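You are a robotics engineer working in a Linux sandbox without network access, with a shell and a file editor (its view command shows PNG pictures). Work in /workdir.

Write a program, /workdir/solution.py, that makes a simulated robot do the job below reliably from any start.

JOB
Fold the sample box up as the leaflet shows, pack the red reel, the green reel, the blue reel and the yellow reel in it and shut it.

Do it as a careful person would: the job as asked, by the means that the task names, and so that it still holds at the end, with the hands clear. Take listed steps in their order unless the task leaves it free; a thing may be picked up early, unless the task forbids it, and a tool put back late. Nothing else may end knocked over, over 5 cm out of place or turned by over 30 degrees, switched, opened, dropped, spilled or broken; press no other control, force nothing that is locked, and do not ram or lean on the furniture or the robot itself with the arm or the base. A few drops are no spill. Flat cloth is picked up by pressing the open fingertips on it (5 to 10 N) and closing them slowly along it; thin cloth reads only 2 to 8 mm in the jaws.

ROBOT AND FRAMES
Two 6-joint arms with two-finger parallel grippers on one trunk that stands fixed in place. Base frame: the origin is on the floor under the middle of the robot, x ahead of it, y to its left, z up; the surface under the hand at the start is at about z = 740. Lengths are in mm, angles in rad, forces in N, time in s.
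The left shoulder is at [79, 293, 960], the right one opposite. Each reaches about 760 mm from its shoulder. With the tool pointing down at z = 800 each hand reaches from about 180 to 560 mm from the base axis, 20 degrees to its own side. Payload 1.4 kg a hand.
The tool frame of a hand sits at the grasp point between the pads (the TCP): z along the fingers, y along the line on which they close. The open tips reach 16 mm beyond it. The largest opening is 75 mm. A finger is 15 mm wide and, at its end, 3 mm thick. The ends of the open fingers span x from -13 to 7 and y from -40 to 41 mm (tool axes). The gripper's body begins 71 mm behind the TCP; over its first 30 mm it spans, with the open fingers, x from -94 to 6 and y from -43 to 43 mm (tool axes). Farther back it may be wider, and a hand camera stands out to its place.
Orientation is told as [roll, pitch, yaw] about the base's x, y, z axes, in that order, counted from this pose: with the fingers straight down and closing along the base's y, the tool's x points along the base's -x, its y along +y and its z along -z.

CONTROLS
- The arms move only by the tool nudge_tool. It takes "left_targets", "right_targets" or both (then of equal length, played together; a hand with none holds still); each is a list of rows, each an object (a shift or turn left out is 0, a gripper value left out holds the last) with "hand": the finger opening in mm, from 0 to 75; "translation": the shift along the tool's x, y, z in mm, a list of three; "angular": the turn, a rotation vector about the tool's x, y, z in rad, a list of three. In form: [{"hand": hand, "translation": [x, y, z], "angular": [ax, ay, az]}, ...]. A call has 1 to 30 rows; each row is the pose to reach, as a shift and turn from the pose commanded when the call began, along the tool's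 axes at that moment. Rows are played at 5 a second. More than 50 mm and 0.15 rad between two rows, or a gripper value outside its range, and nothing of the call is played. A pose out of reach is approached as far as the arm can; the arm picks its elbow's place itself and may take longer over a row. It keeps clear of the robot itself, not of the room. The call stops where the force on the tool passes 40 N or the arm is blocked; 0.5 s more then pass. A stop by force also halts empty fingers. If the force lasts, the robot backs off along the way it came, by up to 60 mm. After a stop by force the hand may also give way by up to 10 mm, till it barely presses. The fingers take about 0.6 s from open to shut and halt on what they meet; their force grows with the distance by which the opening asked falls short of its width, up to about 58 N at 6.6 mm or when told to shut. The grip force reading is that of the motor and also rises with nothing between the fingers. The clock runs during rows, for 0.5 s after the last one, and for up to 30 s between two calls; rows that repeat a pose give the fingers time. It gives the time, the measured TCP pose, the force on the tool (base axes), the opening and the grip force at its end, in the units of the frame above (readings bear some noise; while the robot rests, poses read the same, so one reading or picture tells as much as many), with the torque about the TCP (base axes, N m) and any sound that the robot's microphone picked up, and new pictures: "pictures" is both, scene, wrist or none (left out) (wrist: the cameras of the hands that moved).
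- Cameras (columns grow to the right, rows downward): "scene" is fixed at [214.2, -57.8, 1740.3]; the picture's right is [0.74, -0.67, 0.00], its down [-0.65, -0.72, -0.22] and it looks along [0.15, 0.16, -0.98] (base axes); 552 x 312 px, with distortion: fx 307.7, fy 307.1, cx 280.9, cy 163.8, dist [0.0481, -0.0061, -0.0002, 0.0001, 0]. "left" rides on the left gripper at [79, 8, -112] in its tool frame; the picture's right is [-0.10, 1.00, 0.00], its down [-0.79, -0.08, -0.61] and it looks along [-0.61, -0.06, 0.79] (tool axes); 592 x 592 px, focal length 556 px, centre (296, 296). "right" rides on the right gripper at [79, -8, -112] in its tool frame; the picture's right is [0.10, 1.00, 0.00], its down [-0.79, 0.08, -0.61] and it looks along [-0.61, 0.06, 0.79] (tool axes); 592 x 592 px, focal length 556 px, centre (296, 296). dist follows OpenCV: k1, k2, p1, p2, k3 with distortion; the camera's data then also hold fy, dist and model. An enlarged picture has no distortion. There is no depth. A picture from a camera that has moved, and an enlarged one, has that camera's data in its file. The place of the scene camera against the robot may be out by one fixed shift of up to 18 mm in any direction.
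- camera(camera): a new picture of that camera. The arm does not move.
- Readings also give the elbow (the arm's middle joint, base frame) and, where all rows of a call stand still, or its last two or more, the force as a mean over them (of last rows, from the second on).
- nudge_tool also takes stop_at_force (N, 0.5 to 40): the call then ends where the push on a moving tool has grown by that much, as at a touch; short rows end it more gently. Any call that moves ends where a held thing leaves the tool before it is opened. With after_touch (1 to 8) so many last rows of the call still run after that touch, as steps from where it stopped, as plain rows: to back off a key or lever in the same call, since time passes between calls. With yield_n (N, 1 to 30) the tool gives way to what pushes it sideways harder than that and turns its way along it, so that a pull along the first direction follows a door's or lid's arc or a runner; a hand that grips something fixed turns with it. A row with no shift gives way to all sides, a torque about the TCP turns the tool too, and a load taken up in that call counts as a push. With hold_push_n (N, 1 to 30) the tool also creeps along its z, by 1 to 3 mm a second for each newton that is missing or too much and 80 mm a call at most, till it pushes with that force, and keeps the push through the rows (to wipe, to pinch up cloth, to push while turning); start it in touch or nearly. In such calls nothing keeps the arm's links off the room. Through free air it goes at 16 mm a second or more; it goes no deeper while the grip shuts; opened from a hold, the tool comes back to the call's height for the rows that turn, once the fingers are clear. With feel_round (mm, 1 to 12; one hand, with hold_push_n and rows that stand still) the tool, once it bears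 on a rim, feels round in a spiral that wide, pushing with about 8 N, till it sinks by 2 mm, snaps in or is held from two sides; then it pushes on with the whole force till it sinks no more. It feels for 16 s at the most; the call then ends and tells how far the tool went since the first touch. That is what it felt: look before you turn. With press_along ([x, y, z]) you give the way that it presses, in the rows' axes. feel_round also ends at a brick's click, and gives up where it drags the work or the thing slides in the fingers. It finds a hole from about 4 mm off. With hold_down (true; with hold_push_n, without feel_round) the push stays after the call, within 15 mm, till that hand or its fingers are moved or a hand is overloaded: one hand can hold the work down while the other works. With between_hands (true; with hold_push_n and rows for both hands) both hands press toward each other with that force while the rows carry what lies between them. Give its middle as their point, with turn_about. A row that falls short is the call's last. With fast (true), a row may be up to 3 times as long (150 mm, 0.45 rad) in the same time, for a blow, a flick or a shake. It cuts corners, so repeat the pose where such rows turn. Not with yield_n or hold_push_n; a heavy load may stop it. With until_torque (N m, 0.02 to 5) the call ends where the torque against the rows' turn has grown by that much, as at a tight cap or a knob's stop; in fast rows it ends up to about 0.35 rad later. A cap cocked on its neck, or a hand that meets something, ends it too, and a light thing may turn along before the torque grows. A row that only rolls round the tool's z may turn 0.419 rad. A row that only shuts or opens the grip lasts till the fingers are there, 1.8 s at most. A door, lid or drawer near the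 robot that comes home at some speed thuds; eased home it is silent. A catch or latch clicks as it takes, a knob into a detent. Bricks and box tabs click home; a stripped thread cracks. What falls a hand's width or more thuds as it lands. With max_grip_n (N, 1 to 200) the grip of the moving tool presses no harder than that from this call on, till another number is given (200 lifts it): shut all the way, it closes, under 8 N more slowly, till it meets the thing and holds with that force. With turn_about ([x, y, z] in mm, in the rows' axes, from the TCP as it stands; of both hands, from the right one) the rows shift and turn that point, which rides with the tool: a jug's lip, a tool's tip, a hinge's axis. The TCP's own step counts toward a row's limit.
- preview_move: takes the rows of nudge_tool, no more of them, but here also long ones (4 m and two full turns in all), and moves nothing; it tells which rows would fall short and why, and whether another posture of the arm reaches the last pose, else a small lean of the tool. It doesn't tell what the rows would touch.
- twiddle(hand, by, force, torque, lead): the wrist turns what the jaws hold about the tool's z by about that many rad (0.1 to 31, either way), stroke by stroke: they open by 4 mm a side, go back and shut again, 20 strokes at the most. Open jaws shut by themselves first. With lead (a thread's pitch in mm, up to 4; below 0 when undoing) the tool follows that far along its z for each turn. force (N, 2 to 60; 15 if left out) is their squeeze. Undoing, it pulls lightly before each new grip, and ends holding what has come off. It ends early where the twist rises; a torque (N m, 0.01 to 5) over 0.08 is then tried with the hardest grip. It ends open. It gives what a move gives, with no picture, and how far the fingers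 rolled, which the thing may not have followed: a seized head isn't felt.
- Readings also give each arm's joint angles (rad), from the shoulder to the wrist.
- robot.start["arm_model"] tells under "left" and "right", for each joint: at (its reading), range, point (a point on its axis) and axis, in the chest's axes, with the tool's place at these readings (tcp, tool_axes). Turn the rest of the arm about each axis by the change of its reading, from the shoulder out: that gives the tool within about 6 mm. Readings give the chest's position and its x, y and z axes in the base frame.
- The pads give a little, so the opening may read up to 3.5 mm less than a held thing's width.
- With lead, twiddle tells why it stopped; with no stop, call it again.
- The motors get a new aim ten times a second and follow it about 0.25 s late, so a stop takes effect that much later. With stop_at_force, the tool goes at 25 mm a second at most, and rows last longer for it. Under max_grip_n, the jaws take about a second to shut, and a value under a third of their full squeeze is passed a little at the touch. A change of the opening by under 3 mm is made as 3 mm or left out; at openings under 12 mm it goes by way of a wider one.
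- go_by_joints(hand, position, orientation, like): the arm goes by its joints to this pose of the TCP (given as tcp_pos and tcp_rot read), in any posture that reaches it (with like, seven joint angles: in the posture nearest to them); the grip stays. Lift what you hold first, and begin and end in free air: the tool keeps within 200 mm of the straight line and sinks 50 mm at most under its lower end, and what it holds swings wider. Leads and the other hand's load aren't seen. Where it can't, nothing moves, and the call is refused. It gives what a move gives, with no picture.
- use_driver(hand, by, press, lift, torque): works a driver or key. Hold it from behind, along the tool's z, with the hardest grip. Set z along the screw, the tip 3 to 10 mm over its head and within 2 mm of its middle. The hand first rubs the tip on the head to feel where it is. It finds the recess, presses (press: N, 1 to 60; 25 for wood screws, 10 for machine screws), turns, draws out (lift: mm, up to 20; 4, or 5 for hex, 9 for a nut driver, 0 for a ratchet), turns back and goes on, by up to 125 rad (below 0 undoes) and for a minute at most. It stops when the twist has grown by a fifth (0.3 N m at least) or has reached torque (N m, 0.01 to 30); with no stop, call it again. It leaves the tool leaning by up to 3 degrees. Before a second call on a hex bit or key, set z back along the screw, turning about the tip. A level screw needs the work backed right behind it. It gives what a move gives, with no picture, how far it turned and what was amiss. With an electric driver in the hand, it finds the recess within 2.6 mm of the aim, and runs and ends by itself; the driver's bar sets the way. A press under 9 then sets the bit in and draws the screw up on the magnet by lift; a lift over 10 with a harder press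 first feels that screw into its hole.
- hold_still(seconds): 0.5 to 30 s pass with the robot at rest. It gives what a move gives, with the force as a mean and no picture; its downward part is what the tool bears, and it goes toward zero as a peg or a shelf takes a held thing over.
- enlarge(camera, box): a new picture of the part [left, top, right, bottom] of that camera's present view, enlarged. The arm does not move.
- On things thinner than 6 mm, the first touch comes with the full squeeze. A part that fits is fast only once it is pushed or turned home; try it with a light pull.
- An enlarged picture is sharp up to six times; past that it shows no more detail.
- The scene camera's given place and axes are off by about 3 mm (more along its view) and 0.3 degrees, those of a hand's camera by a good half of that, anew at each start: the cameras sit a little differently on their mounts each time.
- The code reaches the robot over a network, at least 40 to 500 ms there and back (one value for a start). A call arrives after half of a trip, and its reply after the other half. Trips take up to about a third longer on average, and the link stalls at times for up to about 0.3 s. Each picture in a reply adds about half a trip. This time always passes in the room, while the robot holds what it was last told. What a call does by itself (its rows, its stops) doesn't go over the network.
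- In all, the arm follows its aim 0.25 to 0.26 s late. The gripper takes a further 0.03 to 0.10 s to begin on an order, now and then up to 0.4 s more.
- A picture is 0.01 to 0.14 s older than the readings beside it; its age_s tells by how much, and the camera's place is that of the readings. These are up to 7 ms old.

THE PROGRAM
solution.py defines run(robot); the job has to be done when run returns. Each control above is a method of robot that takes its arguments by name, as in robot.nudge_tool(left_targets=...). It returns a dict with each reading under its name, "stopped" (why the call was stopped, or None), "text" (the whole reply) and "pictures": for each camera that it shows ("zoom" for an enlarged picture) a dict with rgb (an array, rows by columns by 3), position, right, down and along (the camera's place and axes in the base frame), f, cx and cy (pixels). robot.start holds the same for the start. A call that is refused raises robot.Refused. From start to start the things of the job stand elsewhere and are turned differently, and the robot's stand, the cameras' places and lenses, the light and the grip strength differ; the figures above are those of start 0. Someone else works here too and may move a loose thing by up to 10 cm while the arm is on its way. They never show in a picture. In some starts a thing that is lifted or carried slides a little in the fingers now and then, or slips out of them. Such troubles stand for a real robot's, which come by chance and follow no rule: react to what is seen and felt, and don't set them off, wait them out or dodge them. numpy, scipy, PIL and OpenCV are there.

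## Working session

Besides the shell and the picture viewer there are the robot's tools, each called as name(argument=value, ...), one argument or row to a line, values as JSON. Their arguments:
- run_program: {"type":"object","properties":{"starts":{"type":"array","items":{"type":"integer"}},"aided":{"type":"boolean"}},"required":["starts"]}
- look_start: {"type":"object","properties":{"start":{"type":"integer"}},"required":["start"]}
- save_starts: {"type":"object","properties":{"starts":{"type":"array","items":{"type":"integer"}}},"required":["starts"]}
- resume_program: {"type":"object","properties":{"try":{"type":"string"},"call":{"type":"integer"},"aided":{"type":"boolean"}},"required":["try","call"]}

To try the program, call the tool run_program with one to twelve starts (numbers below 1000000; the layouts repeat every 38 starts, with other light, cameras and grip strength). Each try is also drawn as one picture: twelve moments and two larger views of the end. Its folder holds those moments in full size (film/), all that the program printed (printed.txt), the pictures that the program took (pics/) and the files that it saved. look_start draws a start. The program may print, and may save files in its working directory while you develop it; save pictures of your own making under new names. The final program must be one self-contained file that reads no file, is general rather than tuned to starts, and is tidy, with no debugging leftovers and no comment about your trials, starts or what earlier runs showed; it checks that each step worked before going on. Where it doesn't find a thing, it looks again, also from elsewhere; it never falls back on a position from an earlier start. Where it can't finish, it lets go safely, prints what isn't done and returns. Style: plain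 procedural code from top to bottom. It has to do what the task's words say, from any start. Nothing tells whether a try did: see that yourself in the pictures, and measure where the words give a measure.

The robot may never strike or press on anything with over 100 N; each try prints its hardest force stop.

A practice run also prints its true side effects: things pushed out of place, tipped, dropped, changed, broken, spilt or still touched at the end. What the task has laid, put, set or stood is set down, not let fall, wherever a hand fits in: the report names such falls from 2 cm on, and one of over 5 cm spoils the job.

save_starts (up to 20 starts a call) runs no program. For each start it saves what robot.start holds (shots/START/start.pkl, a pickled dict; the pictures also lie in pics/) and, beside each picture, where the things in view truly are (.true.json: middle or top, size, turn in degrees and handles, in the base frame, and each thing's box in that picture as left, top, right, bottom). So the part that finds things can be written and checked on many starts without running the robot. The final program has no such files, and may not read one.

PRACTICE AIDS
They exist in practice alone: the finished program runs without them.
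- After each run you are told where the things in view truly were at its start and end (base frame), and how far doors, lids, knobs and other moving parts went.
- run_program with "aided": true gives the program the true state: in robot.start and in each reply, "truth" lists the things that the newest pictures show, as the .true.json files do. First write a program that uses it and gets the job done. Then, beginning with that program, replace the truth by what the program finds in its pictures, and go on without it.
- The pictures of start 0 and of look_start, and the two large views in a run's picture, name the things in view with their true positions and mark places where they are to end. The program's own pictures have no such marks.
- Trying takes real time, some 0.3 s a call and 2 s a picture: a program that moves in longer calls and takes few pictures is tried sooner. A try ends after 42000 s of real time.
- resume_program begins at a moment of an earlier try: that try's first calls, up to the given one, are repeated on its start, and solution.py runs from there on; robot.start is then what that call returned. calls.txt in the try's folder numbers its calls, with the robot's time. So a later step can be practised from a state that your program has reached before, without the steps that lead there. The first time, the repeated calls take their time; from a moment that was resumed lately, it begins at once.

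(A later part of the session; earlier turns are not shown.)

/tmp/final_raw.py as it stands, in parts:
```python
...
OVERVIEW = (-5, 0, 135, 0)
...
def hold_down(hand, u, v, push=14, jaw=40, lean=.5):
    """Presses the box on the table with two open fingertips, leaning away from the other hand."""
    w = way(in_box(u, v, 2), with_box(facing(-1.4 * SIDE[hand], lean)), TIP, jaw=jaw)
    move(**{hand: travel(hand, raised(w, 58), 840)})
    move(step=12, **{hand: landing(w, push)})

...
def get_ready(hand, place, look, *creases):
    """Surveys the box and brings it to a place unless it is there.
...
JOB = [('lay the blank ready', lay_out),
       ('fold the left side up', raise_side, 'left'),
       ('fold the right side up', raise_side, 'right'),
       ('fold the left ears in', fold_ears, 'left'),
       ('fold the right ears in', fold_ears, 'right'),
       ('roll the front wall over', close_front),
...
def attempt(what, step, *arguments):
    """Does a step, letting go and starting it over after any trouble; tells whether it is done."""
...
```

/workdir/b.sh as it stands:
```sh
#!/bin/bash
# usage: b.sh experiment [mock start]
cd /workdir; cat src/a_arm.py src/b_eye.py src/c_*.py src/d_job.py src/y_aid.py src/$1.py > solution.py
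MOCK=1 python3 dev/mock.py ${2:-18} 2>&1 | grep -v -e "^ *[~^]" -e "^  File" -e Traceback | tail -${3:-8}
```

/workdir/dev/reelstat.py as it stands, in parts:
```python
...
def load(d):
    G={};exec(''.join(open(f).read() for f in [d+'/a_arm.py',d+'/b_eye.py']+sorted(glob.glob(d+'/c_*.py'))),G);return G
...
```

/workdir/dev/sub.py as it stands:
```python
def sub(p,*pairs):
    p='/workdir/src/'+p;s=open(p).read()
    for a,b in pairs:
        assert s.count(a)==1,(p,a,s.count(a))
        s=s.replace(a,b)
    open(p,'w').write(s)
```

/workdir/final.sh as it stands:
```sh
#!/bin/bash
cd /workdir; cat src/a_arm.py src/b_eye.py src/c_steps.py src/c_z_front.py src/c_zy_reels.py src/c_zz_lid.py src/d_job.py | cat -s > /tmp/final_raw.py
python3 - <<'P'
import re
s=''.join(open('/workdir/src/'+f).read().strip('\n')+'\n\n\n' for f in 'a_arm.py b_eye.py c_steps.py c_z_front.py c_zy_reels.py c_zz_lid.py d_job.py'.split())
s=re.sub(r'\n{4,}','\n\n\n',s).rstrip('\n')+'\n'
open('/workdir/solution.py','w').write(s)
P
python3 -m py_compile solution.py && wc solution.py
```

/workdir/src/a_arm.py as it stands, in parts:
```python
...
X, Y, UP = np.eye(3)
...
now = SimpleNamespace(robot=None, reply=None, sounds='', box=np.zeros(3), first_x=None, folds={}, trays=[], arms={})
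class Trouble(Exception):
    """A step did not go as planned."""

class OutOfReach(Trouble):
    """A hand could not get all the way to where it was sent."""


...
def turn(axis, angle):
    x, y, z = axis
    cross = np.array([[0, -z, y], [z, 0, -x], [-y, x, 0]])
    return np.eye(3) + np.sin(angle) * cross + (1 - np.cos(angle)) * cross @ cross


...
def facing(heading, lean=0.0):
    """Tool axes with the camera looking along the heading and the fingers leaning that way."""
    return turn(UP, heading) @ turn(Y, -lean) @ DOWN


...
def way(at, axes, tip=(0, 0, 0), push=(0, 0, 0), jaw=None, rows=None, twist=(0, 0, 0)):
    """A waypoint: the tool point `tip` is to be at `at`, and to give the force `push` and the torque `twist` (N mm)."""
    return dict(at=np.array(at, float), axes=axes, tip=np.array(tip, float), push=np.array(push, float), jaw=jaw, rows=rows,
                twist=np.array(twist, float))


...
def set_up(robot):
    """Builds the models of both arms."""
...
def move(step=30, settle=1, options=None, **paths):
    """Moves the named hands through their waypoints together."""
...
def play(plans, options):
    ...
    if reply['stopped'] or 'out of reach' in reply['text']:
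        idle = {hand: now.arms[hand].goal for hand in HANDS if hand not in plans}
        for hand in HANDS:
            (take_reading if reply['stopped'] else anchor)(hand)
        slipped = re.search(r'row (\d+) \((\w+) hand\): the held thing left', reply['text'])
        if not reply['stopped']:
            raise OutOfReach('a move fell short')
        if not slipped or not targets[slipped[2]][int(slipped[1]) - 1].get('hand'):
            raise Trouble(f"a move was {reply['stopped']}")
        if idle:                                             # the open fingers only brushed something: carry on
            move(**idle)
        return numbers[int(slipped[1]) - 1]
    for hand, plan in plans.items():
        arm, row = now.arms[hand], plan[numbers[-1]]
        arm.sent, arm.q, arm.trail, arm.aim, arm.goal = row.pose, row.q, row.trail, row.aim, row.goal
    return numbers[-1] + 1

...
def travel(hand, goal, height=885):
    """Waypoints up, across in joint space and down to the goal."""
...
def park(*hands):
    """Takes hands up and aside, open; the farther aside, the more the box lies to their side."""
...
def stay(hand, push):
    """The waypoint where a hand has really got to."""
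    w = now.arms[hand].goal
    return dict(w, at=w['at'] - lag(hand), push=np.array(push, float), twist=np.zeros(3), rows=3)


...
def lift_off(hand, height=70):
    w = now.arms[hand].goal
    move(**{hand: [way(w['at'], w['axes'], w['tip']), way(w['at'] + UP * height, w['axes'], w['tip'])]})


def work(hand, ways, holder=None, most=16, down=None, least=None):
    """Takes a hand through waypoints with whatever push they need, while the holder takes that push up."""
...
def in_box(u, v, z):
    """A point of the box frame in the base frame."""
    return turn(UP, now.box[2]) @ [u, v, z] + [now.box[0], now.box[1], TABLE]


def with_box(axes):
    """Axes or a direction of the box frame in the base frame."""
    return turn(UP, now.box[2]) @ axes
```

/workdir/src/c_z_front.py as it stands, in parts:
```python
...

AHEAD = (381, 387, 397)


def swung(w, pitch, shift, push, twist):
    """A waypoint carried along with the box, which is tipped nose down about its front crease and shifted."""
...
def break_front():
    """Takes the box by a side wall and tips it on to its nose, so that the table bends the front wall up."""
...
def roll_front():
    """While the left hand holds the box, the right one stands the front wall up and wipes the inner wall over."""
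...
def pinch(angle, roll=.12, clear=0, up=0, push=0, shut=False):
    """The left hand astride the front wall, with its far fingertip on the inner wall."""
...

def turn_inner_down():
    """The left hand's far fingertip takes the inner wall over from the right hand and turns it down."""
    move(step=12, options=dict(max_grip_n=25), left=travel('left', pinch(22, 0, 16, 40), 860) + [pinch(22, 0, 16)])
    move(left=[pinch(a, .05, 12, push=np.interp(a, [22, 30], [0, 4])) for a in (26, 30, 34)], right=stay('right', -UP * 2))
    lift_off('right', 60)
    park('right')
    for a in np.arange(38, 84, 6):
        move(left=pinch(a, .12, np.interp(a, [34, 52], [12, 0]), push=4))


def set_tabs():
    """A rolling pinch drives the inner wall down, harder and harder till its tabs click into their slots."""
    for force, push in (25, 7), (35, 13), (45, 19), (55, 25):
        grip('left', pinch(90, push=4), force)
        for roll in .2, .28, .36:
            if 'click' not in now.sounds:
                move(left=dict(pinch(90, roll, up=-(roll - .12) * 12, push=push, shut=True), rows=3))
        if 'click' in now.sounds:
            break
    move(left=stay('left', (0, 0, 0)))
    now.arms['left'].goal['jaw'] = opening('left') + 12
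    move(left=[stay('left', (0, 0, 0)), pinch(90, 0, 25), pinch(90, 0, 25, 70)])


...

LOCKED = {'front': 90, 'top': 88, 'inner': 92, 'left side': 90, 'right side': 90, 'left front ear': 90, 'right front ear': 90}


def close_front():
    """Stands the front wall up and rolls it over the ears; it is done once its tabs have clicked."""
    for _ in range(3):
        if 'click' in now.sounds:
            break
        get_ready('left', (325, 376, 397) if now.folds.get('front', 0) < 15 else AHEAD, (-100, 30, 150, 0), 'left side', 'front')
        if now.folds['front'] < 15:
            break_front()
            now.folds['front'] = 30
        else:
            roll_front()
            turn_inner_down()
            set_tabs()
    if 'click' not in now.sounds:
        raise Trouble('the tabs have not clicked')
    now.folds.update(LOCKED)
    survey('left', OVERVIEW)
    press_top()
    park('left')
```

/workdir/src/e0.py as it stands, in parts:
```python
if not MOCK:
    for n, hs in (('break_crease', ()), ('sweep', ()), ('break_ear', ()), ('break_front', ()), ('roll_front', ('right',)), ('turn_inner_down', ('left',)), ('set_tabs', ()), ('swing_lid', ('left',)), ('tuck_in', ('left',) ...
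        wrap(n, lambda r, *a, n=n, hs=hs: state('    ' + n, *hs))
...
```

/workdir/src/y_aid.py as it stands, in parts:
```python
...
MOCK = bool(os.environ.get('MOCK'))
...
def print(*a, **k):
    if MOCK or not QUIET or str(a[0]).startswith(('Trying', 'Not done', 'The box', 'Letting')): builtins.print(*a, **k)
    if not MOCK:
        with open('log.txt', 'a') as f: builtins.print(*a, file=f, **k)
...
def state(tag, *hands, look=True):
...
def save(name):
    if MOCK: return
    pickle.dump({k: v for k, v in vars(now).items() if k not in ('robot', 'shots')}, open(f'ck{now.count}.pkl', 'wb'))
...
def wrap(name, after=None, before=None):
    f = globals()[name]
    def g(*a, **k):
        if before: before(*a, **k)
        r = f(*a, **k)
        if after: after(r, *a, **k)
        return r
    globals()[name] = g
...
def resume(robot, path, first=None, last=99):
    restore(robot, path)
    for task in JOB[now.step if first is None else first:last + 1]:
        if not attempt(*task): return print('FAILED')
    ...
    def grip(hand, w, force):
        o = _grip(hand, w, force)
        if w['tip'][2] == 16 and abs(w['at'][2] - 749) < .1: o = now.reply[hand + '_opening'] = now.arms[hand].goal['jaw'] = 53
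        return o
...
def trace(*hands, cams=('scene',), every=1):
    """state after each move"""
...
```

```bash
cd /workdir; python3 - <<'P'
import sys; sys.path.insert(0,'dev')
from sub import sub
sub('a_arm.py',
('''class OutOfReach(Trouble):''','''class Stopped(Trouble):
    """The robot has ended a move early."""


class OutOfReach(Trouble):'''),
('''raise Trouble(f"a move was {reply['stopped']}")''','''raise Stopped(f"a move was {reply['stopped']}")'''))
sub('c_z_front.py',
('''def turn_inner_down():
    """The left hand's far fingertip takes the inner wall over from the right hand and turns it down."""
    move(step=12, options=dict(max_grip_n=25), left=travel('left', pinch(22, 0, 16, 40), 860) + [pinch(22, 0, 16)])
    move(left=[pinch(a, .05, 12, push=np.interp(a, [22, 30], [0, 4])) for a in (26, 30, 34)], right=stay('right', -UP * 2))
    lift_off('right', 60)
    park('right')
''','''def take_inner_over():
    """The left hand's far fingertip takes the inner wall over from the right hand."""
    move(step=12, options=dict(max_grip_n=25), left=travel('left', pinch(22, 0, 16, 40), 860) + [pinch(22, 0, 16)])
    move(left=[pinch(a, .05, 12, push=np.interp(a, [22, 30], [0, 4])) for a in (26, 30, 34)], right=stay('right', -UP * 2))


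def raise_curled_front():
    """A rolled wall has sprung back: the left hand's near pad stands it up, and its far fingertip comes down on the inner wall."""
    def outside_wall(angle, back=0, up=0):
        a, axes = np.radians(angle), with_box(turn(Y, -.25) @ facing(-np.pi / 2, .55))
        return way(in_box(-71 - 52 * np.cos(a) - back, 42, 48 * np.sin(a) - 7 + up), axes, (6, -37.5, 16), jaw=75)

    rest = now.folds['front']
    hold_down('right', 100, -42)
    move(step=12, options=dict(max_grip_n=25), left=travel('left', outside_wall(rest, 12, 50), 860) + [outside_wall(rest, 12)])
    work('left', [outside_wall(angle) for angle in np.linspace(rest, 90, 10)], 'right', 6)
    move(step=4, left=[pinch(a, np.interp(a, [-10, 26], [-.25, .05]), push=np.interp(a, [0, 20], [0, 4])) for a in range(-10, 35, 4)])


def turn_inner_down():
    """The right hand lets go, and the left one's far fingertip turns the inner wall down."""
    lift_off('right', 60)
    park('right')
    now.folds.update(CURLED)
'''),
('''        grip('left', pinch(90, push=4), force)
        for roll in .2, .28, .36:
            if 'click' not in now.sounds:
                move(left=dict(pinch(90, roll, up=-(roll - .12) * 12, push=push, shut=True), rows=3))
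''','''        with suppress(Stopped):
            grip('left', pinch(90, push=4), force)
        for roll in .2, .28, .36:
            if 'click' not in now.sounds:
                with suppress(Stopped):
                    move(left=dict(pinch(90, roll, up=-(roll - .12) * 12, push=push, shut=True), rows=3))
'''),
('''AHEAD = (381, 387, 397)
''','''AHEAD = (381, 387, 397)
CURLED = {'front': 49, 'top': 52, 'inner': 55}               # how the rolled wall springs back unless its tabs hold it
LOCKED = {'front': 90, 'top': 88, 'inner': 92, 'left side': 90, 'right side': 90, 'left front ear': 90, 'right front ear': 90}
'''),
('''LOCKED = {'front': 90, 'top': 88, 'inner': 92, 'left side': 90, 'right side': 90, 'left front ear': 90, 'right front ear': 90}


def close_front''','''def close_front'''),
('''        get_ready('left', (325, 376, 397) if now.folds.get('front', 0) < 15 else AHEAD, (-100, 30, 150, 0), 'left side', 'front')
        if now.folds['front'] < 15:
            break_front()
            now.folds['front'] = 30
        else:
            roll_front()
            turn_inner_down()
            set_tabs()
''','''        if 'inner' in now.folds:
            get_ready('left', AHEAD, OVERVIEW)
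            raise_curled_front()
        else:
            get_ready('left', (325, 376, 397) if now.folds.get('front', 0) < 15 else AHEAD, (-100, 30, 150, 0), 'left side', 'front')
            if now.folds['front'] < 15:
                break_front()
                now.folds['front'] = 30
                continue
            roll_front()
            take_inner_over()
        turn_inner_down()
        set_tabs()
'''))
sub('y_aid.py',("('roll_front', ('right',)), ","('roll_front', ('right',)), ('raise_curled_front', ('left',)), "))
P
sed -n '/^def pinch/,$p' src/c_z_front.py | head -5
cat > src/e1.py <<'E'
_st = set_tabs
def set_tabs():
    if not vars(now).get('spoilt'):
        now.spoilt = True
        grip('left', pinch(86, push=4, clear=3), 3) if 0 else None
        state('spoil', 'left')
        raise Trouble('test')
    _st()
wrap('raise_curled_front', before=lambda: (save(''), trace('left', 'right')))
wrap('raise_curled_front', lambda r: trace())
def run(robot):
    set_up(robot)
    for task in JOB[:6]:
        if not attempt(*task): return print('FAILED')
QUIET = not MOCK
E
./b.sh e1 18 30
```

```text
def pinch(angle, roll=.12, clear=0, up=0, push=0, shut=False):
    """The left hand astride the front wall, with its far fingertip on the inner wall."""
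    a = np.radians(angle)
    u, z = -66 + 35 * np.cos(a) + 1.5 * np.sin(a), 51.5 - 35 * np.sin(a) + 1.5 * np.cos(a)
    jaw = (u + 73.5) * np.cos(roll) + (50 - z) * np.sin(roll) + clear
== 0 lay the blank ready #2
== 1 fold the left side up #83
== 2 fold the right side up #145
== 3 fold the left ears in #196
== 4 fold the right ears in #228
== 5 roll the front wall over #260
Trying to roll the front wall over: test.
   ARMS 336 -26 [[354.0, -13.0, 877.0], [481.0, -44.0, 807.0]] ([(1, 80, -12, -14), (0, 5, 0, -5)], [443.0, -54.0, 1032.0])
   ARMS 337 -26 [[354.0, -13.0, 877.0], [481.0, -44.0, 796.0]] ([(1, 80, -12, -14), (0, 5, 0, -5)], [443.0, -54.0, 1032.0])
   ARMS 338 -5 [[338.0, -13.0, 878.0], [430.0, -80.0, 694.0]] ([(3, -84, 65, -62), (0, 5, 0, -5)], [431.0, -51.0, 947.0])
mock ok 387 callsTraceback (most recent call last):
  File "<stdin>", line 84, in <module>
  File "/workdir/dev/sub.py", line 4, in sub
    assert s.count(a)==1,(p,a,s.count(a))
           ^^^^^^^^^^^^^
AssertionError: ('/workdir/src/y_aid.py', "('roll_front', ('right',)), ", 0)
```

```bash
cd /workdir; grep -n "roll_front" src/y_aid.py src/e0.py; tail -8 src/y_aid.py; cat src/e0.py; sed -n '/^def take_inner_over/,$p' src/c_z_front.py
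```

```text
src/e0.py:2:    for n, hs in (('break_crease', ()), ('sweep', ()), ('break_ear', ()), ('break_front', ()), ('roll_front', ('right',)), ('turn_inner_down', ('left',)), ('set_tabs', ()), ('swing_lid', ('left',)), ('tuck_in', ('left',))):
            try: plain([w], most, backed)
            finally:
                if not MOCK and (backed and i % every == 0 or i == len(ways) - 1):
                    now.truth = []
                    call('camera', camera='left'); f = true_folds()
                    if 'back' not in f or 'lid' not in f: scene()
                    f = true_folds(); now.shown = {**vars(now).get('shown', {}), **f}
                    state(f'{i} {now.arms["left"].goal["push"].round()} {now.arms["right"].goal["push"].round()[0]} {[round(f.get(n, 0)) for n in ("back", "lid", "tuck")]}', 'left', 'right', look=False)
if not MOCK:
    for n, hs in (('break_crease', ()), ('sweep', ()), ('break_ear', ()), ('break_front', ()), ('roll_front', ('right',)), ('turn_inner_down', ('left',)), ('set_tabs', ()), ('swing_lid', ('left',)), ('tuck_in', ('left',))):
        wrap(n, lambda r, *a, n=n, hs=hs: state('    ' + n, *hs))
    wrap('swing_lid', lambda r: save(''))
CHEAT = False
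QUIET = True
def take_inner_over():
    """The left hand's far fingertip takes the inner wall over from the right hand."""
    move(step=12, options=dict(max_grip_n=25), left=travel('left', pinch(22, 0, 16, 40), 860) + [pinch(22, 0, 16)])
    move(left=[pinch(a, .05, 12, push=np.interp(a, [22, 30], [0, 4])) for a in (26, 30, 34)], right=stay('right', -UP * 2))


def raise_curled_front():
    """A rolled wall has sprung back: the left hand's near pad stands it up, and its far fingertip comes down on the inner wall."""
    def outside_wall(angle, back=0, up=0):
        a, axes = np.radians(angle), with_box(turn(Y, -.25) @ facing(-np.pi / 2, .55))
        return way(in_box(-71 - 52 * np.cos(a) - back, 42, 48 * np.sin(a) - 7 + up), axes, (6, -37.5, 16), jaw=75)

    rest = now.folds['front']
    hold_down('right', 100, -42)
    move(step=12, options=dict(max_grip_n=25), left=travel('left', outside_wall(rest, 12, 50), 860) + [outside_wall(rest, 12)])
    work('left', [outside_wall(angle) for angle in np.linspace(rest, 90, 10)], 'right', 6)
    move(step=4, left=[pinch(a, np.interp(a, [-10, 26], [-.25, .05]), push=np.interp(a, [0, 20], [0, 4])) for a in range(-10, 35, 4)])


def turn_inner_down():
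    """The right hand lets go, and the left one's far fingertip turns the inner wall down."""
    lift_off('right', 60)
    park('right')
    now.folds.update(CURLED)
    for a in np.arange(38, 84, 6):
        move(left=pinch(a, .12, np.interp(a, [34, 52], [12, 0]), push=4))


def set_tabs():
    """A rolling pinch drives the inner wall down, harder and harder till its tabs click into their slots."""
    for force, push in (25, 7), (35, 13), (45, 19), (55, 25):
        with suppress(Stopped):
            grip('left', pinch(90, push=4), force)
        for roll in .2, .28, .36:
            if 'click' not in now.sounds:
                with suppress(Stopped):
                    move(left=dict(pinch(90, roll, up=-(roll - .12) * 12, push=push, shut=True), rows=3))
        if 'click' in now.sounds:
            break
    move(left=stay('left', (0, 0, 0)))
    now.arms['left'].goal['jaw'] = opening('left') + 12
    move(left=[stay('left', (0, 0, 0)), pinch(90, 0, 25), pinch(90, 0, 25, 70)])


def press_top():
    """Presses the rolled top of the front wall level."""
    def top(z, push=0):
        return way(in_box(-68, 0, z), with_box(facing(0, .05)), (0, 0, 16), -UP * push, 60)

    move(left=travel('left', top(70), 850))
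    move(step=6, left=[top(52), top(52, 20), top(52, 20)])
    move(left=[top(52), top(80)])


def close_front():
    """Stands the front wall up and rolls it over the ears; it is done once its tabs have clicked."""
    for _ in range(3):
        if 'click' in now.sounds:
            break
        if 'inner' in now.folds:
            get_ready('left', AHEAD, OVERVIEW)
            raise_curled_front()
        else:
            get_ready('left', (325, 376, 397) if now.folds.get('front', 0) < 15 else AHEAD, (-100, 30, 150, 0), 'left side', 'front')
            if now.folds['front'] < 15:
                break_front()
                now.folds['front'] = 30
                continue
            roll_front()
            take_inner_over()
        turn_inner_down()
        set_tabs()
    if 'click' not in now.sounds:
        raise Trouble('the tabs have not clicked')
    now.folds.update(LOCKED)
    survey('left', OVERVIEW)
    press_top()
    park('left')
```

```bash
cd /workdir; python3 - <<'P'
import sys; sys.path.insert(0,'dev')
from sub import sub
sub('c_z_front.py',("""    hold_down('right', 100, -42)
""","""    park('left')
    hold_down('right', 100, -42)
"""))
sub('e0.py',("('roll_front', ('right',)), ","('roll_front', ('right',)), ('raise_curled_front', ('left',)), "))
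P
grep "== 5" runs/149_start23/log.txt runs/145_start55/log.txt runs/145_start18/log.txt; ls runs/149_start23/ck*.pkl
cat > src/e1.py <<'E'
_st = set_tabs
def set_tabs():
    if not vars(now).get('spoilt'):
        now.spoilt = True
        state('spoil', 'left')
        raise Trouble('test')
    _st()
    state('set_tabs', 'left')
wrap('raise_curled_front', before=lambda: (save(''), trace('left', 'right', every=2)))
wrap('raise_curled_front', lambda r: trace())
def run(robot):
    if MOCK:
        set_up(robot)
        for task in JOB[:6]:
            if not attempt(*task): return print('FAILED')
    else:
        import glob
        for f in glob.glob('/workdir/runs/14[59]_start*/ck*.pkl'):
            c = pickle.load(open(f, 'rb'))
            if c['step'] == 5 and abs(c['reply']['t'] - robot.start['t']) < .8: return resume(robot, f, 5, 5)
        print('no checkpoint')
QUIET = False
E
GAP=25 ./b.sh e1 18 30 | grep -A30 "== 5"; GAP=25 ./b.sh e1 23 30 | grep -A30 "== 5"
```

```text
runs/149_start23/log.txt:== 5 roll the front wall over #289
runs/145_start55/log.txt:== 5 roll the front wall over #279
runs/145_start18/log.txt:== 5 roll the front wall over #265
runs/149_start23/ck164.pkl
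runs/149_start23/ck2.pkl
runs/149_start23/ck217.pkl
runs/149_start23/ck253.pkl
runs/149_start23/ck289.pkl
runs/149_start23/ck375.pkl
runs/149_start23/ck435.pkl
runs/149_start23/ck503.pkl
runs/149_start23/ck570.pkl
runs/149_start23/ck623.pkl
runs/149_start23/ck642.pkl
runs/149_start23/ck661.pkl
runs/149_start23/ck682.pkl
runs/149_start23/ck701.pkl
runs/149_start23/ck758.pkl
runs/149_start23/ck94.pkl
== 5 roll the front wall over #260
   ARMS 313 21 [[320.0, 45.0, 790.0], [336.0, -70.0, 767.0]] ([(3, -84, 65, -62), (3, -107, 24, -81)], [383.0, 5.0, 886.0])
   ARMS 314 23 [[309.0, 58.0, 773.0], [344.0, -59.0, 778.0]] ([(3, -107, 24, -81), (3, -84, 65, -62)], [300.0, 2.0, 897.0])
   ARMS 315 19 [[309.0, 58.0, 773.0], [347.0, -54.0, 785.0]] ([(3, -107, 24, -81), (3, -84, 65, -62)], [300.0, 2.0, 897.0])
   ARMS 316 15 [[309.0, 58.0, 773.0], [354.0, -50.0, 893.0]] ([(3, -107, 24, -81), (3, -22, -25, 20)], [346.0, 3.0, 892.0])
Trying to roll the front wall over: test.
   ARMS 344 24 [[326.0, 46.0, 799.0], [430.0, -80.0, 694.0]] ([(3, -22, -25, 20), (3, -84, 65, -62)], [375.0, 17.0, 805.0])
   ARMS 345 23 [[329.0, 46.0, 800.0], [430.0, -80.0, 694.0]] ([(3, -22, -25, 20), (3, -84, 65, -62)], [379.0, 17.0, 807.0])
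   ARMS 346 23 [[333.0, 46.0, 801.0], [430.0, -80.0, 694.0]] ([(3, -22, -25, 20), (3, -84, 65, -62)], [383.0, 17.0, 808.0])
   ARMS 347 23 [[337.0, 46.0, 802.0], [430.0, -80.0, 694.0]] ([(3, -22, -25, 20), (3, -84, 65, -62)], [386.0, 17.0, 809.0])
   ARMS 348 23 [[341.0, 46.0, 803.0], [430.0, -80.0, 694.0]] ([(3, -22, -25, 20), (3, -84, 65, -62)], [391.0, 17.0, 810.0])
   ARMS 349 23 [[345.0, 46.0, 804.0], [430.0, -80.0, 694.0]] ([(3, -22, -25, 20), (3, -84, 65, -62)], [395.0, 17.0, 810.0])
   ARMS 350 23 [[349.0, 46.0, 804.0], [430.0, -80.0, 694.0]] ([(3, -22, -25, 20), (3, -84, 65, -62)], [399.0, 17.0, 810.0])
   ARMS 352 23 [[316.0, 57.0, 773.0], [480.0, -44.0, 749.0]] ([(3, -84, 65, -62), (3, -84, 65, -62)], [389.0, 14.0, 860.0])
   ARMS 353 22 [[316.0, 57.0, 773.0], [487.0, -41.0, 850.0]] ([(1, 80, -12, -14), (3, -84, 65, -62)], [392.0, 41.0, 944.0])
mock ok 388 calls
== 5 roll the front wall over #270
   ARMS 323 19 [[320.0, 1.0, 799.0], [337.0, -111.0, 770.0]] ([(3, -84, 65, -62), (3, -107, 24, -81)], [383.0, -40.0, 895.0])
   ARMS 324 22 [[309.0, 15.0, 771.0], [343.0, -102.0, 780.0]] ([(3, -107, 24, -81), (3, -84, 65, -62)], [300.0, -42.0, 894.0])
   ARMS 325 19 [[309.0, 15.0, 771.0], [347.0, -98.0, 785.0]] ([(3, -107, 24, -81), (3, -84, 65, -62)], [300.0, -42.0, 894.0])
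   ARMS 326 15 [[309.0, 15.0, 771.0], [353.0, -95.0, 893.0]] ([(3, -107, 24, -81), (3, -22, -25, 20)], [346.0, -41.0, 889.0])
Trying to roll the front wall over: test.
   ARMS 351 24 [[315.0, 1.0, 792.0], [431.0, -119.0, 699.0]] ([(3, -22, -25, 20), (3, -84, 65, -62)], [365.0, -28.0, 798.0])
   ARMS 352 22 [[319.0, 0.0, 796.0], [431.0, -119.0, 699.0]] ([(3, -22, -25, 20), (3, -84, 65, -62)], [369.0, -29.0, 803.0])
   ARMS 353 20 [[323.0, 0.0, 798.0], [431.0, -119.0, 699.0]] ([(3, -22, -25, 20), (3, -84, 65, -62)], [372.0, -29.0, 805.0])
   ARMS 354 19 [[326.0, 1.0, 798.0], [431.0, -119.0, 699.0]] ([(3, -22, -25, 20), (3, -84, 65, -62)], [375.0, -28.0, 805.0])
   ARMS 355 17 [[329.0, 1.0, 800.0], [431.0, -119.0, 699.0]] ([(3, -22, -25, 20), (3, -84, 65, -62)], [379.0, -28.0, 806.0])
   ARMS 356 16 [[333.0, 1.0, 801.0], [431.0, -119.0, 699.0]] ([(3, -22, -25, 20), (3, -84, 65, -62)], [383.0, -28.0, 808.0])
   ARMS 357 16 [[337.0, 1.0, 802.0], [431.0, -119.0, 699.0]] ([(3, -22, -25, 20), (3, -84, 65, -62)], [387.0, -28.0, 809.0])
   ARMS 358 16 [[341.0, 1.0, 803.0], [431.0, -119.0, 699.0]] ([(3, -22, -25, 20), (3, -84, 65, -62)], [391.0, -28.0, 809.0])
   ARMS 359 16 [[345.0, 1.0, 803.0], [431.0, -119.0, 699.0]] ([(3, -22, -25, 20), (3, -84, 65, -62)], [395.0, -28.0, 810.0])
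   ARMS 360 16 [[350.0, 1.0, 803.0], [431.0, -119.0, 699.0]] ([(3, -22, -25, 20), (3, -84, 65, -62)], [399.0, -28.0, 810.0])
   ARMS 361 20 [[341.0, 1.0, 809.0], [431.0, -119.0, 699.0]] ([(3, -22, -25, 20), (3, -84, 65, -62)], [384.0, -28.0, 815.0])
   ARMS 362 22 [[316.0, 14.0, 770.0], [480.0, -89.0, 749.0]] ([(3, -84, 65, -62), (3, -84, 65, -62)], [390.0, -29.0, 857.0])
   ARMS 363 25 [[316.0, 14.0, 770.0], [487.0, -86.0, 850.0]] ([(1, 80, -12, -14), (3, -84, 65, -62)], [386.0, -8.0, 945.0])
mock ok 398 calls
```

```bash
cd /workdir; sed -i "s/hold_down('right', 100, -42)/hold_down('right', 108, -48)/" src/c_z_front.py; GAP=15 ./b.sh e1 23 30 | grep -A30 "== 5"
```

```text
== 5 roll the front wall over #270
Trying to roll the front wall over: test.
mock ok 398 calls
```

resume_program(
  try="149_start23",
  call=289,
  aided=true,
)

```text
start 23: the program ran to its end; ended at 1112 s after 128 calls; force stops 0; side effects: none; picture: runs/154_start23/film.png
truly, at the start (base frame, mm): sample box middle [311.0, -153.0, 741.0], turned -85.0 degrees; reel middle [398.0, 217.0, 754.0], turned -142.0 degrees; sample box inside top [313.0, -153.0, 743.0], turned -85.0 degrees; reel middle [454.0, 147.0, 754.0], turned -142.0 degrees; reel middle [304.0, -392.0, 754.0], turned -92.0 degrees; reel middle [394.0, -395.0, 754.0], turned -92.0 degrees; sample box left side middle [302.0, -48.0, 741.0], turned to -0.0 degrees (shut 90.0, open 0.0); sample box left front ear middle [205.0, -57.0, 741.0], turned to -0.0 degrees (shut 90.0, open 0.0); sample box left back ear middle [397.0, -40.0, 741.0], turned to 0.0 degrees (shut 90.0, open 0.0); sample box right side middle [321.0, -259.0, 741.0], turned to -0.0 degrees (shut 90.0, open 0.0);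 sample box front wall middle [216.0, -162.0, 741.0], turned to -0.0 degrees (shut 90.0, open 0.0); sample box wall top middle [189.0, -164.0, 741.0], turned to -0.0 degrees (shut 90.0, open 0.0); sample box back wall middle [407.0, -145.0, 741.0], turned to -0.0 degrees (shut 90.0, open 0.0); sample box right back ear middle [415.0, -250.0, 741.0], turned to 0.0 degrees (shut 90.0, open 0.0); sample box inner wall middle [162.0, -166.0, 741.0], turned to 0.0 degrees (shut 90.0, open 0.0); sample box left lid wing middle [492.0, -42.0, 741.0], turned to 0.0 degrees (shut 90.0, open 0.0)
truly, at the end (base frame, mm): sample box middle [390.0, -40.0, 742.0], turned -89.0 degrees; reel middle [398.0, 217.0, 754.0], turned -142.0 degrees; sample box inside top [392.0, -40.0, 743.0], turned -89.0 degrees; reel middle [454.0, 147.0, 754.0], turned -142.0 degrees; reel middle [304.0, -392.0, 754.0], turned -92.0 degrees; reel middle [394.0, -395.0, 754.0], turned -92.0 degrees; second sample tray middle [349.0, -393.0, 746.0], turned -92.0 degrees; first sample tray middle [426.0, 182.0, 746.0], turned -142.0 degrees; sample box right side middle [391.0, -122.0, 766.0], turned to 89.0 degrees (shut 90.0, open 0.0); sample box wall top middle [322.0, -41.0, 790.0], turned to 86.8 degrees (shut 90.0, open 0.0); sample box front wall middle [318.0, -41.0, 766.0], turned to 89.4 degrees (shut 90.0, open 0.0); sample box inner wall middle [326.0, -41.0, 766.0], turned to 92.3 degrees (shut 90.0, open 0.0); sample box left side middle [390.0, 42.0, 766.0], turned to 89.0 degrees (shut 90.0, open 0.0); sample box right back ear middle [457.0, -95.0, 766.0], turned to 94.3 degrees (shut 90.0, open 0.0); sample box left back ear middle [456.0, 15.0, 766.0], turned to 93.9 degrees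 (shut 90.0, open 0.0); sample box back wall middle [486.0, -39.0, 742.0], turned to -0.1 degrees (shut 90.0, open 0.0)
truly, parts that move: sample box left side turns from 90 (shut) to 0 (open) degrees: -0 at the start, -0 to 145.6 on the way, 89 at the end; sample box left front ear turns from 90 (shut) to 0 (open) degrees: -0 at the start, -25.7 to 172 on the way, 88.1 at the end; sample box left back ear turns from 90 (shut) to 0 (open) degrees: 0 at the start, -25.6 to 172 on the way, 93.9 at the end; sample box right side turns from 90 (shut) to 0 (open) degrees: -0 at the start, -0 to 147.8 on the way, 89 at the end; sample box front wall turns from 90 (shut) to 0 (open) degrees: -0 at the start, -0 to 90.7 on the way, 89.4 at the end; sample box wall top turns from 90 (shut) to 0 (open) degrees: -0 at the start, -0 to 97.6 on the way, 86.8 at the end; sample box back wall turns from 90 (shut) to 0 (open) degrees: -0 at the start, -1.1 to 3 on the way, -0.1 at the end; sample box right back ear turns from 90 (shut) to 0 (open) degrees: 0 at the start, -31.3 to 172 on the way, 94.3 at the end
== 5 roll the front wall over #289
  see #293 l 334,-52,0 err 0.2,1.6,0.5 ls=84(84) front=1(0) 2
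  see #304 l 387,-44,0 err 0.2,2.3,0.2 ls=85(83) front=32(31) 2
   TEXT 352 ['stopped in row 2 (left hand): the held thing left the tool; the commanded pose is now the measured one']
   TEXT 355 ['stopped in row 2 (left hand): the held thing left the tool; the commanded pose is now the measured one']
spoil #359 l e[4,-1,-2] F[3,-1,4] o19.5 g5 | 391,-47,741 y2 t0 front=90 inner=87 lfe=91 ls=89 rbe=94 rfe=91 rs=89 top=79
Trying to roll the front wall over: test.
  see #370 l 389,-32,-0 err 0.1,2.5,0.6  2
    #373 l e[0,1,0] F[3,-1,1] o75.0 g0 r e[1,0,0] F[2,0,1] o40.3 g0 | 389,-34,742 y-1 t0 front=52 inner=47 lfe=88 ls=84 rfe=88 rs=86 top=57
    #377 l e[-2,1,-2] F[1,0,3] o75.0 g0 r e[3,2,3] F[0,0,17] o40.3 g0 | 389,-35,742 y-1 t0 rbe=105
    #380 l e[0,0,0] F[-4,2,0] o75.0 g0 r e[2,2,2] F[1,0,17] o40.3 g0 | 389,-35,742 y-1 t0 
    #383 l e[-3,0,-1] F[-3,2,0] o75.0 g0 r e[3,2,3] F[2,0,18] o40.3 g0 | 389,-35,742 y-1 t0 front=58
    #386 l e[-3,0,0] F[-5,2,1] o75.0 g0 r e[2,2,3] F[0,0,18] o40.3 g0 | 389,-34,742 y-1 t0 front=68
    #389 l e[-1,1,0] F[-4,1,1] o75.0 g0 r e[2,2,3] F[4,1,18] o40.3 g0 | 389,-34,742 y-1 t0 front=80
    #392 l e[-3,1,-1] F[-6,3,1] o75.0 g0 r e[2,2,3] F[0,-2,17] o40.3 g0 | 389,-34,742 y-1 t0 front=88
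   TEXT 406 ['heard: click, click']
set_tabs #409 l e[2,2,1] F[-1,0,-4] o34.1 g0 | 390,-40,742 y1 t0 inner=99 ls=89 rbe=94 rs=89 top=80
  see #413 l 390,-38,1 err 0.1,1.8,0.0  2
```

```bash
cd /workdir; sed -i "s/hold_down('right', 108, -48)/hold_down('right', 116, -48)/" src/c_z_front.py; grep "== 14" runs/149_start23/log.txt runs/145_start55/log.txt runs/145_start18/log.txt
cat > src/e1.py <<'E'
_pl = push_lid
def push_lid(ways, most, backed=False):
    _pl(ways, most, backed)
    if backed and not vars(now).get('spoilt'):
        now.spoilt = True
        state('spoil', 'left')
        raise Trouble('test')
for n in 'swing_lid', 'tuck_in', 'press_lid', 'shift_box', 'let_go':
    wrap(n, lambda r, *a, n=n: state('    ' + n, 'left'))
def run(robot):
    if MOCK:
        set_up(robot)
        for task in JOB:
            if not attempt(*task): return print('FAILED')
    else:
        import glob
        for f in glob.glob('/workdir/runs/14[59]_start*/ck*.pkl'):
            c = pickle.load(open(f, 'rb'))
            if c['step'] == 14 and abs(c['reply']['t'] - robot.start['t']) < .8: return resume(robot, f, 14, 14)
        print('no checkpoint')
QUIET = False
E
GAP=10 ./b.sh e1 23 30 | grep -A30 "== 14"
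```

```text
runs/149_start23/log.txt:== 14 shut the lid #701
runs/145_start55/log.txt:== 14 shut the lid #674
runs/145_start18/log.txt:== 14 shut the lid #640
== 14 shut the lid #672
   ARMS 720 9 [[355.0, -12.0, 904.0], [288.0, -64.0, 784.0]] ([(3, -22, -25, 20), (3, -84, 65, -62)], [319.0, -42.0, 901.0])
   ARMS 721 5 [[350.0, -12.0, 901.0], [288.0, -64.0, 784.0]] ([(3, -22, -25, 20), (3, -84, 65, -62)], [314.0, -42.0, 898.0])
   ARMS 722 3 [[346.0, -12.0, 898.0], [288.0, -64.0, 784.0]] ([(3, -22, -25, 20), (3, -84, 65, -62)], [309.0, -42.0, 895.0])
   ARMS 723 2 [[341.0, -12.0, 894.0], [288.0, -64.0, 784.0]] ([(3, -22, -25, 20), (3, -84, 65, -62)], [304.0, -42.0, 892.0])
Trying to shut the lid: test.
mock ok 755 calls
```

resume_program(
  try="145_start55",
  call=674,
  aided=true,
)

```text
start 55: the program ran to its end; ended at 2231 s after 178 calls; force stops 0; side effects: none; picture: runs/155_start55/film.png
truly, at the start (base frame, mm): sample box middle [426.0, 15.0, 741.0], turned -62.0 degrees; reel middle [415.0, 393.0, 754.0], turned -74.0 degrees; sample box inside top [427.0, 16.0, 743.0], turned -62.0 degrees; reel middle [502.0, 419.0, 754.0], turned -74.0 degrees; reel middle [458.0, -230.0, 754.0], turned 109.0 degrees; reel middle [373.0, -259.0, 754.0], turned 109.0 degrees; sample box inner wall middle [293.0, -56.0, 741.0], turned to 0.0 degrees (shut 90.0, open 0.0); sample box wall top middle [317.0, -43.0, 741.0], turned to -0.0 degrees (shut 90.0, open 0.0); sample box front wall middle [341.0, -30.0, 741.0], turned to -0.0 degrees (shut 90.0, open 0.0); sample box right front ear middle [390.0, -124.0, 741.0], turned to -0.0 degrees (shut 90.0, open 0.0); sample box left front ear middle [290.0, 62.0, 741.0], turned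 to -0.0 degrees (shut 90.0, open 0.0); sample box right side middle [476.0, -78.0, 741.0], turned to -0.0 degrees (shut 90.0, open 0.0); sample box left side middle [376.0, 108.0, 741.0], turned to -0.0 degrees (shut 90.0, open 0.0); second sample tray middle [416.0, -244.0, 746.0], turned 109.0 degrees; first sample tray middle [458.0, 406.0, 746.0], turned -74.0 degrees; sample box back wall middle [510.0, 60.0, 741.0], turned to -0.0 degrees (shut 90.0, open 0.0)
truly, at the end (base frame, mm): sample box middle [369.0, -6.0, 741.0], turned -93.0 degrees; second sample tray middle [416.0, -244.0, 746.0], turned 109.0 degrees; sample box left front ear middle [304.0, 50.0, 766.0], turned to 89.6 degrees (shut 90.0, open 0.0); sample box right side middle [365.0, -87.0, 766.0], turned to 89.1 degrees (shut 90.0, open 0.0); sample box left side middle [374.0, 76.0, 766.0], turned to 89.8 degrees (shut 90.0, open 0.0); sample box left lid wing middle [377.0, 71.0, 773.0], turned to 89.8 degrees (shut 90.0, open 0.0); first sample tray middle [458.0, 406.0, 746.0], turned -74.0 degrees; sample box wall top middle [301.0, -2.0, 790.0], turned to 87.3 degrees (shut 90.0, open 0.0); sample box lid flap middle [309.0, -2.0, 773.0], turned to 88.0 degrees (shut 90.0, open 0.0); sample box front wall middle [297.0, -2.0, 766.0], turned to 89.4 degrees (shut 90.0, open 0.0); sample box inner wall middle [304.0, -2.0, 766.0], turned to 91.8 degrees (shut 90.0, open 0.0); sample box lid middle [376.0, -6.0, 791.0], turned to 91.4 degrees (shut 90.0, open 0.0); sample box back wall middle [442.0, -9.0, 766.0], turned to 87.3 degrees (shut 90.0, open 0.0)
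truly, parts that move: sample box inner wall turns from 90 (shut) to 0 (open) degrees: 0 at the start, 0 to 110.1 on the way, 91.8 at the end; sample box wall top turns from 90 (shut) to 0 (open) degrees: -0 at the start, -0 to 97.8 on the way, 87.3 at the end; sample box front wall turns from 90 (shut) to 0 (open) degrees: -0 at the start, -0 to 90.7 on the way, 89.4 at the end; sample box right front ear turns from 90 (shut) to 0 (open) degrees: -0 at the start, -27.5 to 172 on the way, 89.6 at the end; sample box left front ear turns from 90 (shut) to 0 (open) degrees: -0 at the start, -26.2 to 172 on the way, 89.6 at the end; sample box right side turns from 90 (shut) to 0 (open) degrees: -0 at the start, -0 to 146.3 on the way, 89.1 at the end; sample box left side turns from 90 (shut) to 0 (open) degrees: -0 at the start, -0 to 145.8 on the way, 89.8 at the end; sample box back wall turns from 90 (shut) to 0 (open) degrees: -0 at the start, -0.9 to 90.5 on the way, 87.3 at the end
== 14 shut the lid #674
  see #678 l 361,3,0 err 6.9,6.9,1.2  2
    shift_box #686 l e[0,1,0] F[0,1,-1] o30.0 g0 | 362,-4,741 y-2 t0 back=36 lbe=86 rbe=85
  see #690 l 368,3,-0 err 5.8,7.3,2.0  2
    swing_lid #738 l e[-1,1,0] F[3,-1,2] o61.8 g0 | 363,-2,741 y-1 t0 lid=62 tuck=62
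spoil #752 l e[-2,-2,0] F[-7,2,2] o42.9 g1 | 363,-3,741 y0 t0 back=84 lbe=90 lid=71 rbe=89 tuck=102
Trying to shut the lid: test.
    let_go #761 l e[-2,0,2] F[1,-1,-1] o74.7 g0 | 339,0,741 y-3 t0 back=51 lid=42 tuck=67
  see #765 l 344,7,-2 err 4.8,7.0,1.4 back=51(51) lid=42(42) 2
    shift_box #774 l e[-1,-1,1] F[0,1,-2] o30.0 g0 | 365,-7,741 y-2 t0 back=45
  see #779 l 374,2,2 err 8.7,8.9,3.7 back=51(45) lid=36(41) 2
  WRONG back
    swing_lid #809 l e[0,0,0] F[2,0,1] o62.2 g0 | 367,-6,741 y-2 t0 lid=64 rw=93
    tuck_in #832 l e[-2,6,-6] F[-3,2,1] o66.2 g0 | 369,-6,741 y-3 t0 back=88 lid=90 tuck=89
    press_lid #842 l e[-2,0,-1] F[0,0,-1] o66.2 g0 | 369,-6,741 y-3 t0 lid=91
  see #851 l 378,2,-0 err 9.3,8.4,2.6 back=87(87) lid=93(91) 2
```

```bash
cd /workdir; ./b.sh e0 18 6; ./b.sh e0 5 6; ./final.sh; cp solution.py dev/final_v3.py; diff dev/final_v2.py solution.py; awk 'length>140' solution.py | wc -l; MOCK= python3 -c "
import ast,sys
t=ast.parse(open('solution.py').read())
d={n.name for n in t.body if isinstance(n,(ast.FunctionDef,ast.ClassDef))}|{x.id for n in t.body if isinstance(n,ast.Assign) for tt in n.targets for x in ast.walk(tt) if isinstance(x,ast.Name)}
u={n.id for n in ast.walk(t) if isinstance(n,ast.Name) and isinstance(n.ctx,ast.Load)}
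print('unused',d-u)"
```

```text
   ARMS 682 10 [[356.0, 36.0, 904.0], [288.0, -16.0, 784.0]] ([(3, -22, -25, 20), (3, -84, 65, -62)], [319.0, 6.0, 901.0])
   ARMS 683 5 [[351.0, 36.0, 901.0], [288.0, -16.0, 784.0]] ([(3, -22, -25, 20), (3, -84, 65, -62)], [314.0, 6.0, 898.0])
   ARMS 684 3 [[346.0, 36.0, 897.0], [288.0, -16.0, 784.0]] ([(3, -22, -25, 20), (3, -84, 65, -62)], [309.0, 6.0, 895.0])
   ARMS 685 2 [[341.0, 36.0, 894.0], [288.0, -16.0, 784.0]] ([(3, -22, -25, 20), (3, -84, 65, -62)], [305.0, 7.0, 891.0])
The box is folded, packed and shut.
mock ok 727 calls
   ARMS 721 10 [[356.0, 36.0, 904.0], [288.0, -16.0, 784.0]] ([(3, -22, -25, 20), (3, -84, 65, -62)], [319.0, 6.0, 901.0])
   ARMS 722 5 [[351.0, 36.0, 901.0], [288.0, -16.0, 784.0]] ([(3, -22, -25, 20), (3, -84, 65, -62)], [314.0, 6.0, 898.0])
   ARMS 723 3 [[346.0, 36.0, 897.0], [288.0, -16.0, 784.0]] ([(3, -22, -25, 20), (3, -84, 65, -62)], [309.0, 6.0, 895.0])
   ARMS 724 2 [[341.0, 36.0, 894.0], [288.0, -16.0, 784.0]] ([(3, -22, -25, 20), (3, -84, 65, -62)], [305.0, 7.0, 891.0])
The box is folded, packed and shut.
mock ok 766 calls
 1678 10679 79701 solution.py
29a30,33
> class Stopped(Trouble):
>     """The robot has ended a move early."""
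> 
> 
272c276
<             raise Trouble(f"a move was {reply['stopped']}")
---
>             raise Stopped(f"a move was {reply['stopped']}")
1210a1215,1216
> CURLED = {'front': 49, 'top': 52, 'inner': 55}               # how the rolled wall springs back unless its tabs hold it
> LOCKED = {'front': 90, 'top': 88, 'inner': 92, 'left side': 90, 'right side': 90, 'left front ear': 90, 'right front ear': 90}
1277,1278c1283,1284
< def turn_inner_down():
<     """The left hand's far fingertip takes the inner wall over from the right hand and turns it down."""
---
> def take_inner_over():
>     """The left hand's far fingertip takes the inner wall over from the right hand."""
1280a1287,1304
> 
> 
> def raise_curled_front():
>     """A rolled wall has sprung back: the left hand's near pad stands it up, and its far fingertip comes down on the inner wall."""
>     def outside_wall(angle, back=0, up=0):
>         a, axes = np.radians(angle), with_box(turn(Y, -.25) @ facing(-np.pi / 2, .55))
>         return way(in_box(-71 - 52 * np.cos(a) - back, 42, 48 * np.sin(a) - 7 + up), axes, (6, -37.5, 16), jaw=75)
> 
>     rest = now.folds['front']
>     park('left')
>     hold_down('right', 116, -48)
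>     move(step=12, options=dict(max_grip_n=25), left=travel('left', outside_wall(rest, 12, 50), 860) + [outside_wall(rest, 12)])
>     work('left', [outside_wall(angle) for angle in np.linspace(rest, 90, 10)], 'right', 6)
>     move(step=4, left=[pinch(a, np.interp(a, [-10, 26], [-.25, .05]), push=np.interp(a, [0, 20], [0, 4])) for a in range(-10, 35, 4)])
> 
> 
> def turn_inner_down():
>     """The right hand lets go, and the left one's far fingertip turns the inner wall down."""
1282a1307
>     now.folds.update(CURLED)
1290c1315,1316
<         grip('left', pinch(90, push=4), force)
---
>         with suppress(Stopped):
>             grip('left', pinch(90, push=4), force)
1293c1319,1320
<                 move(left=dict(pinch(90, roll, up=-(roll - .12) * 12, push=push, shut=True), rows=3))
---
>                 with suppress(Stopped):
>                     move(left=dict(pinch(90, roll, up=-(roll - .12) * 12, push=push, shut=True), rows=3))
1311,1313d1337
< LOCKED = {'front': 90, 'top': 88, 'inner': 92, 'left side': 90, 'right side': 90, 'left front ear': 90, 'right front ear': 90}
< 
< 
1319,1322c1343,1345
<         get_ready('left', (325, 376, 397) if now.folds.get('front', 0) < 15 else AHEAD, (-100, 30, 150, 0), 'left side', 'front')
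<         if now.folds['front'] < 15:
<             break_front()
<             now.folds['front'] = 30
---
>         if 'inner' in now.folds:
>             get_ready('left', AHEAD, OVERVIEW)
>             raise_curled_front()
1323a1347,1351
>             get_ready('left', (325, 376, 397) if now.folds.get('front', 0) < 15 else AHEAD, (-100, 30, 150, 0), 'left side', 'front')
>             if now.folds['front'] < 15:
>                 break_front()
>                 now.folds['front'] = 30
>                 continue
1325,1326c1353,1355
<             turn_inner_down()
<             set_tabs()
---
>             take_inner_over()
>         turn_inner_down()
>         set_tabs()
0
unused {'run'}
```

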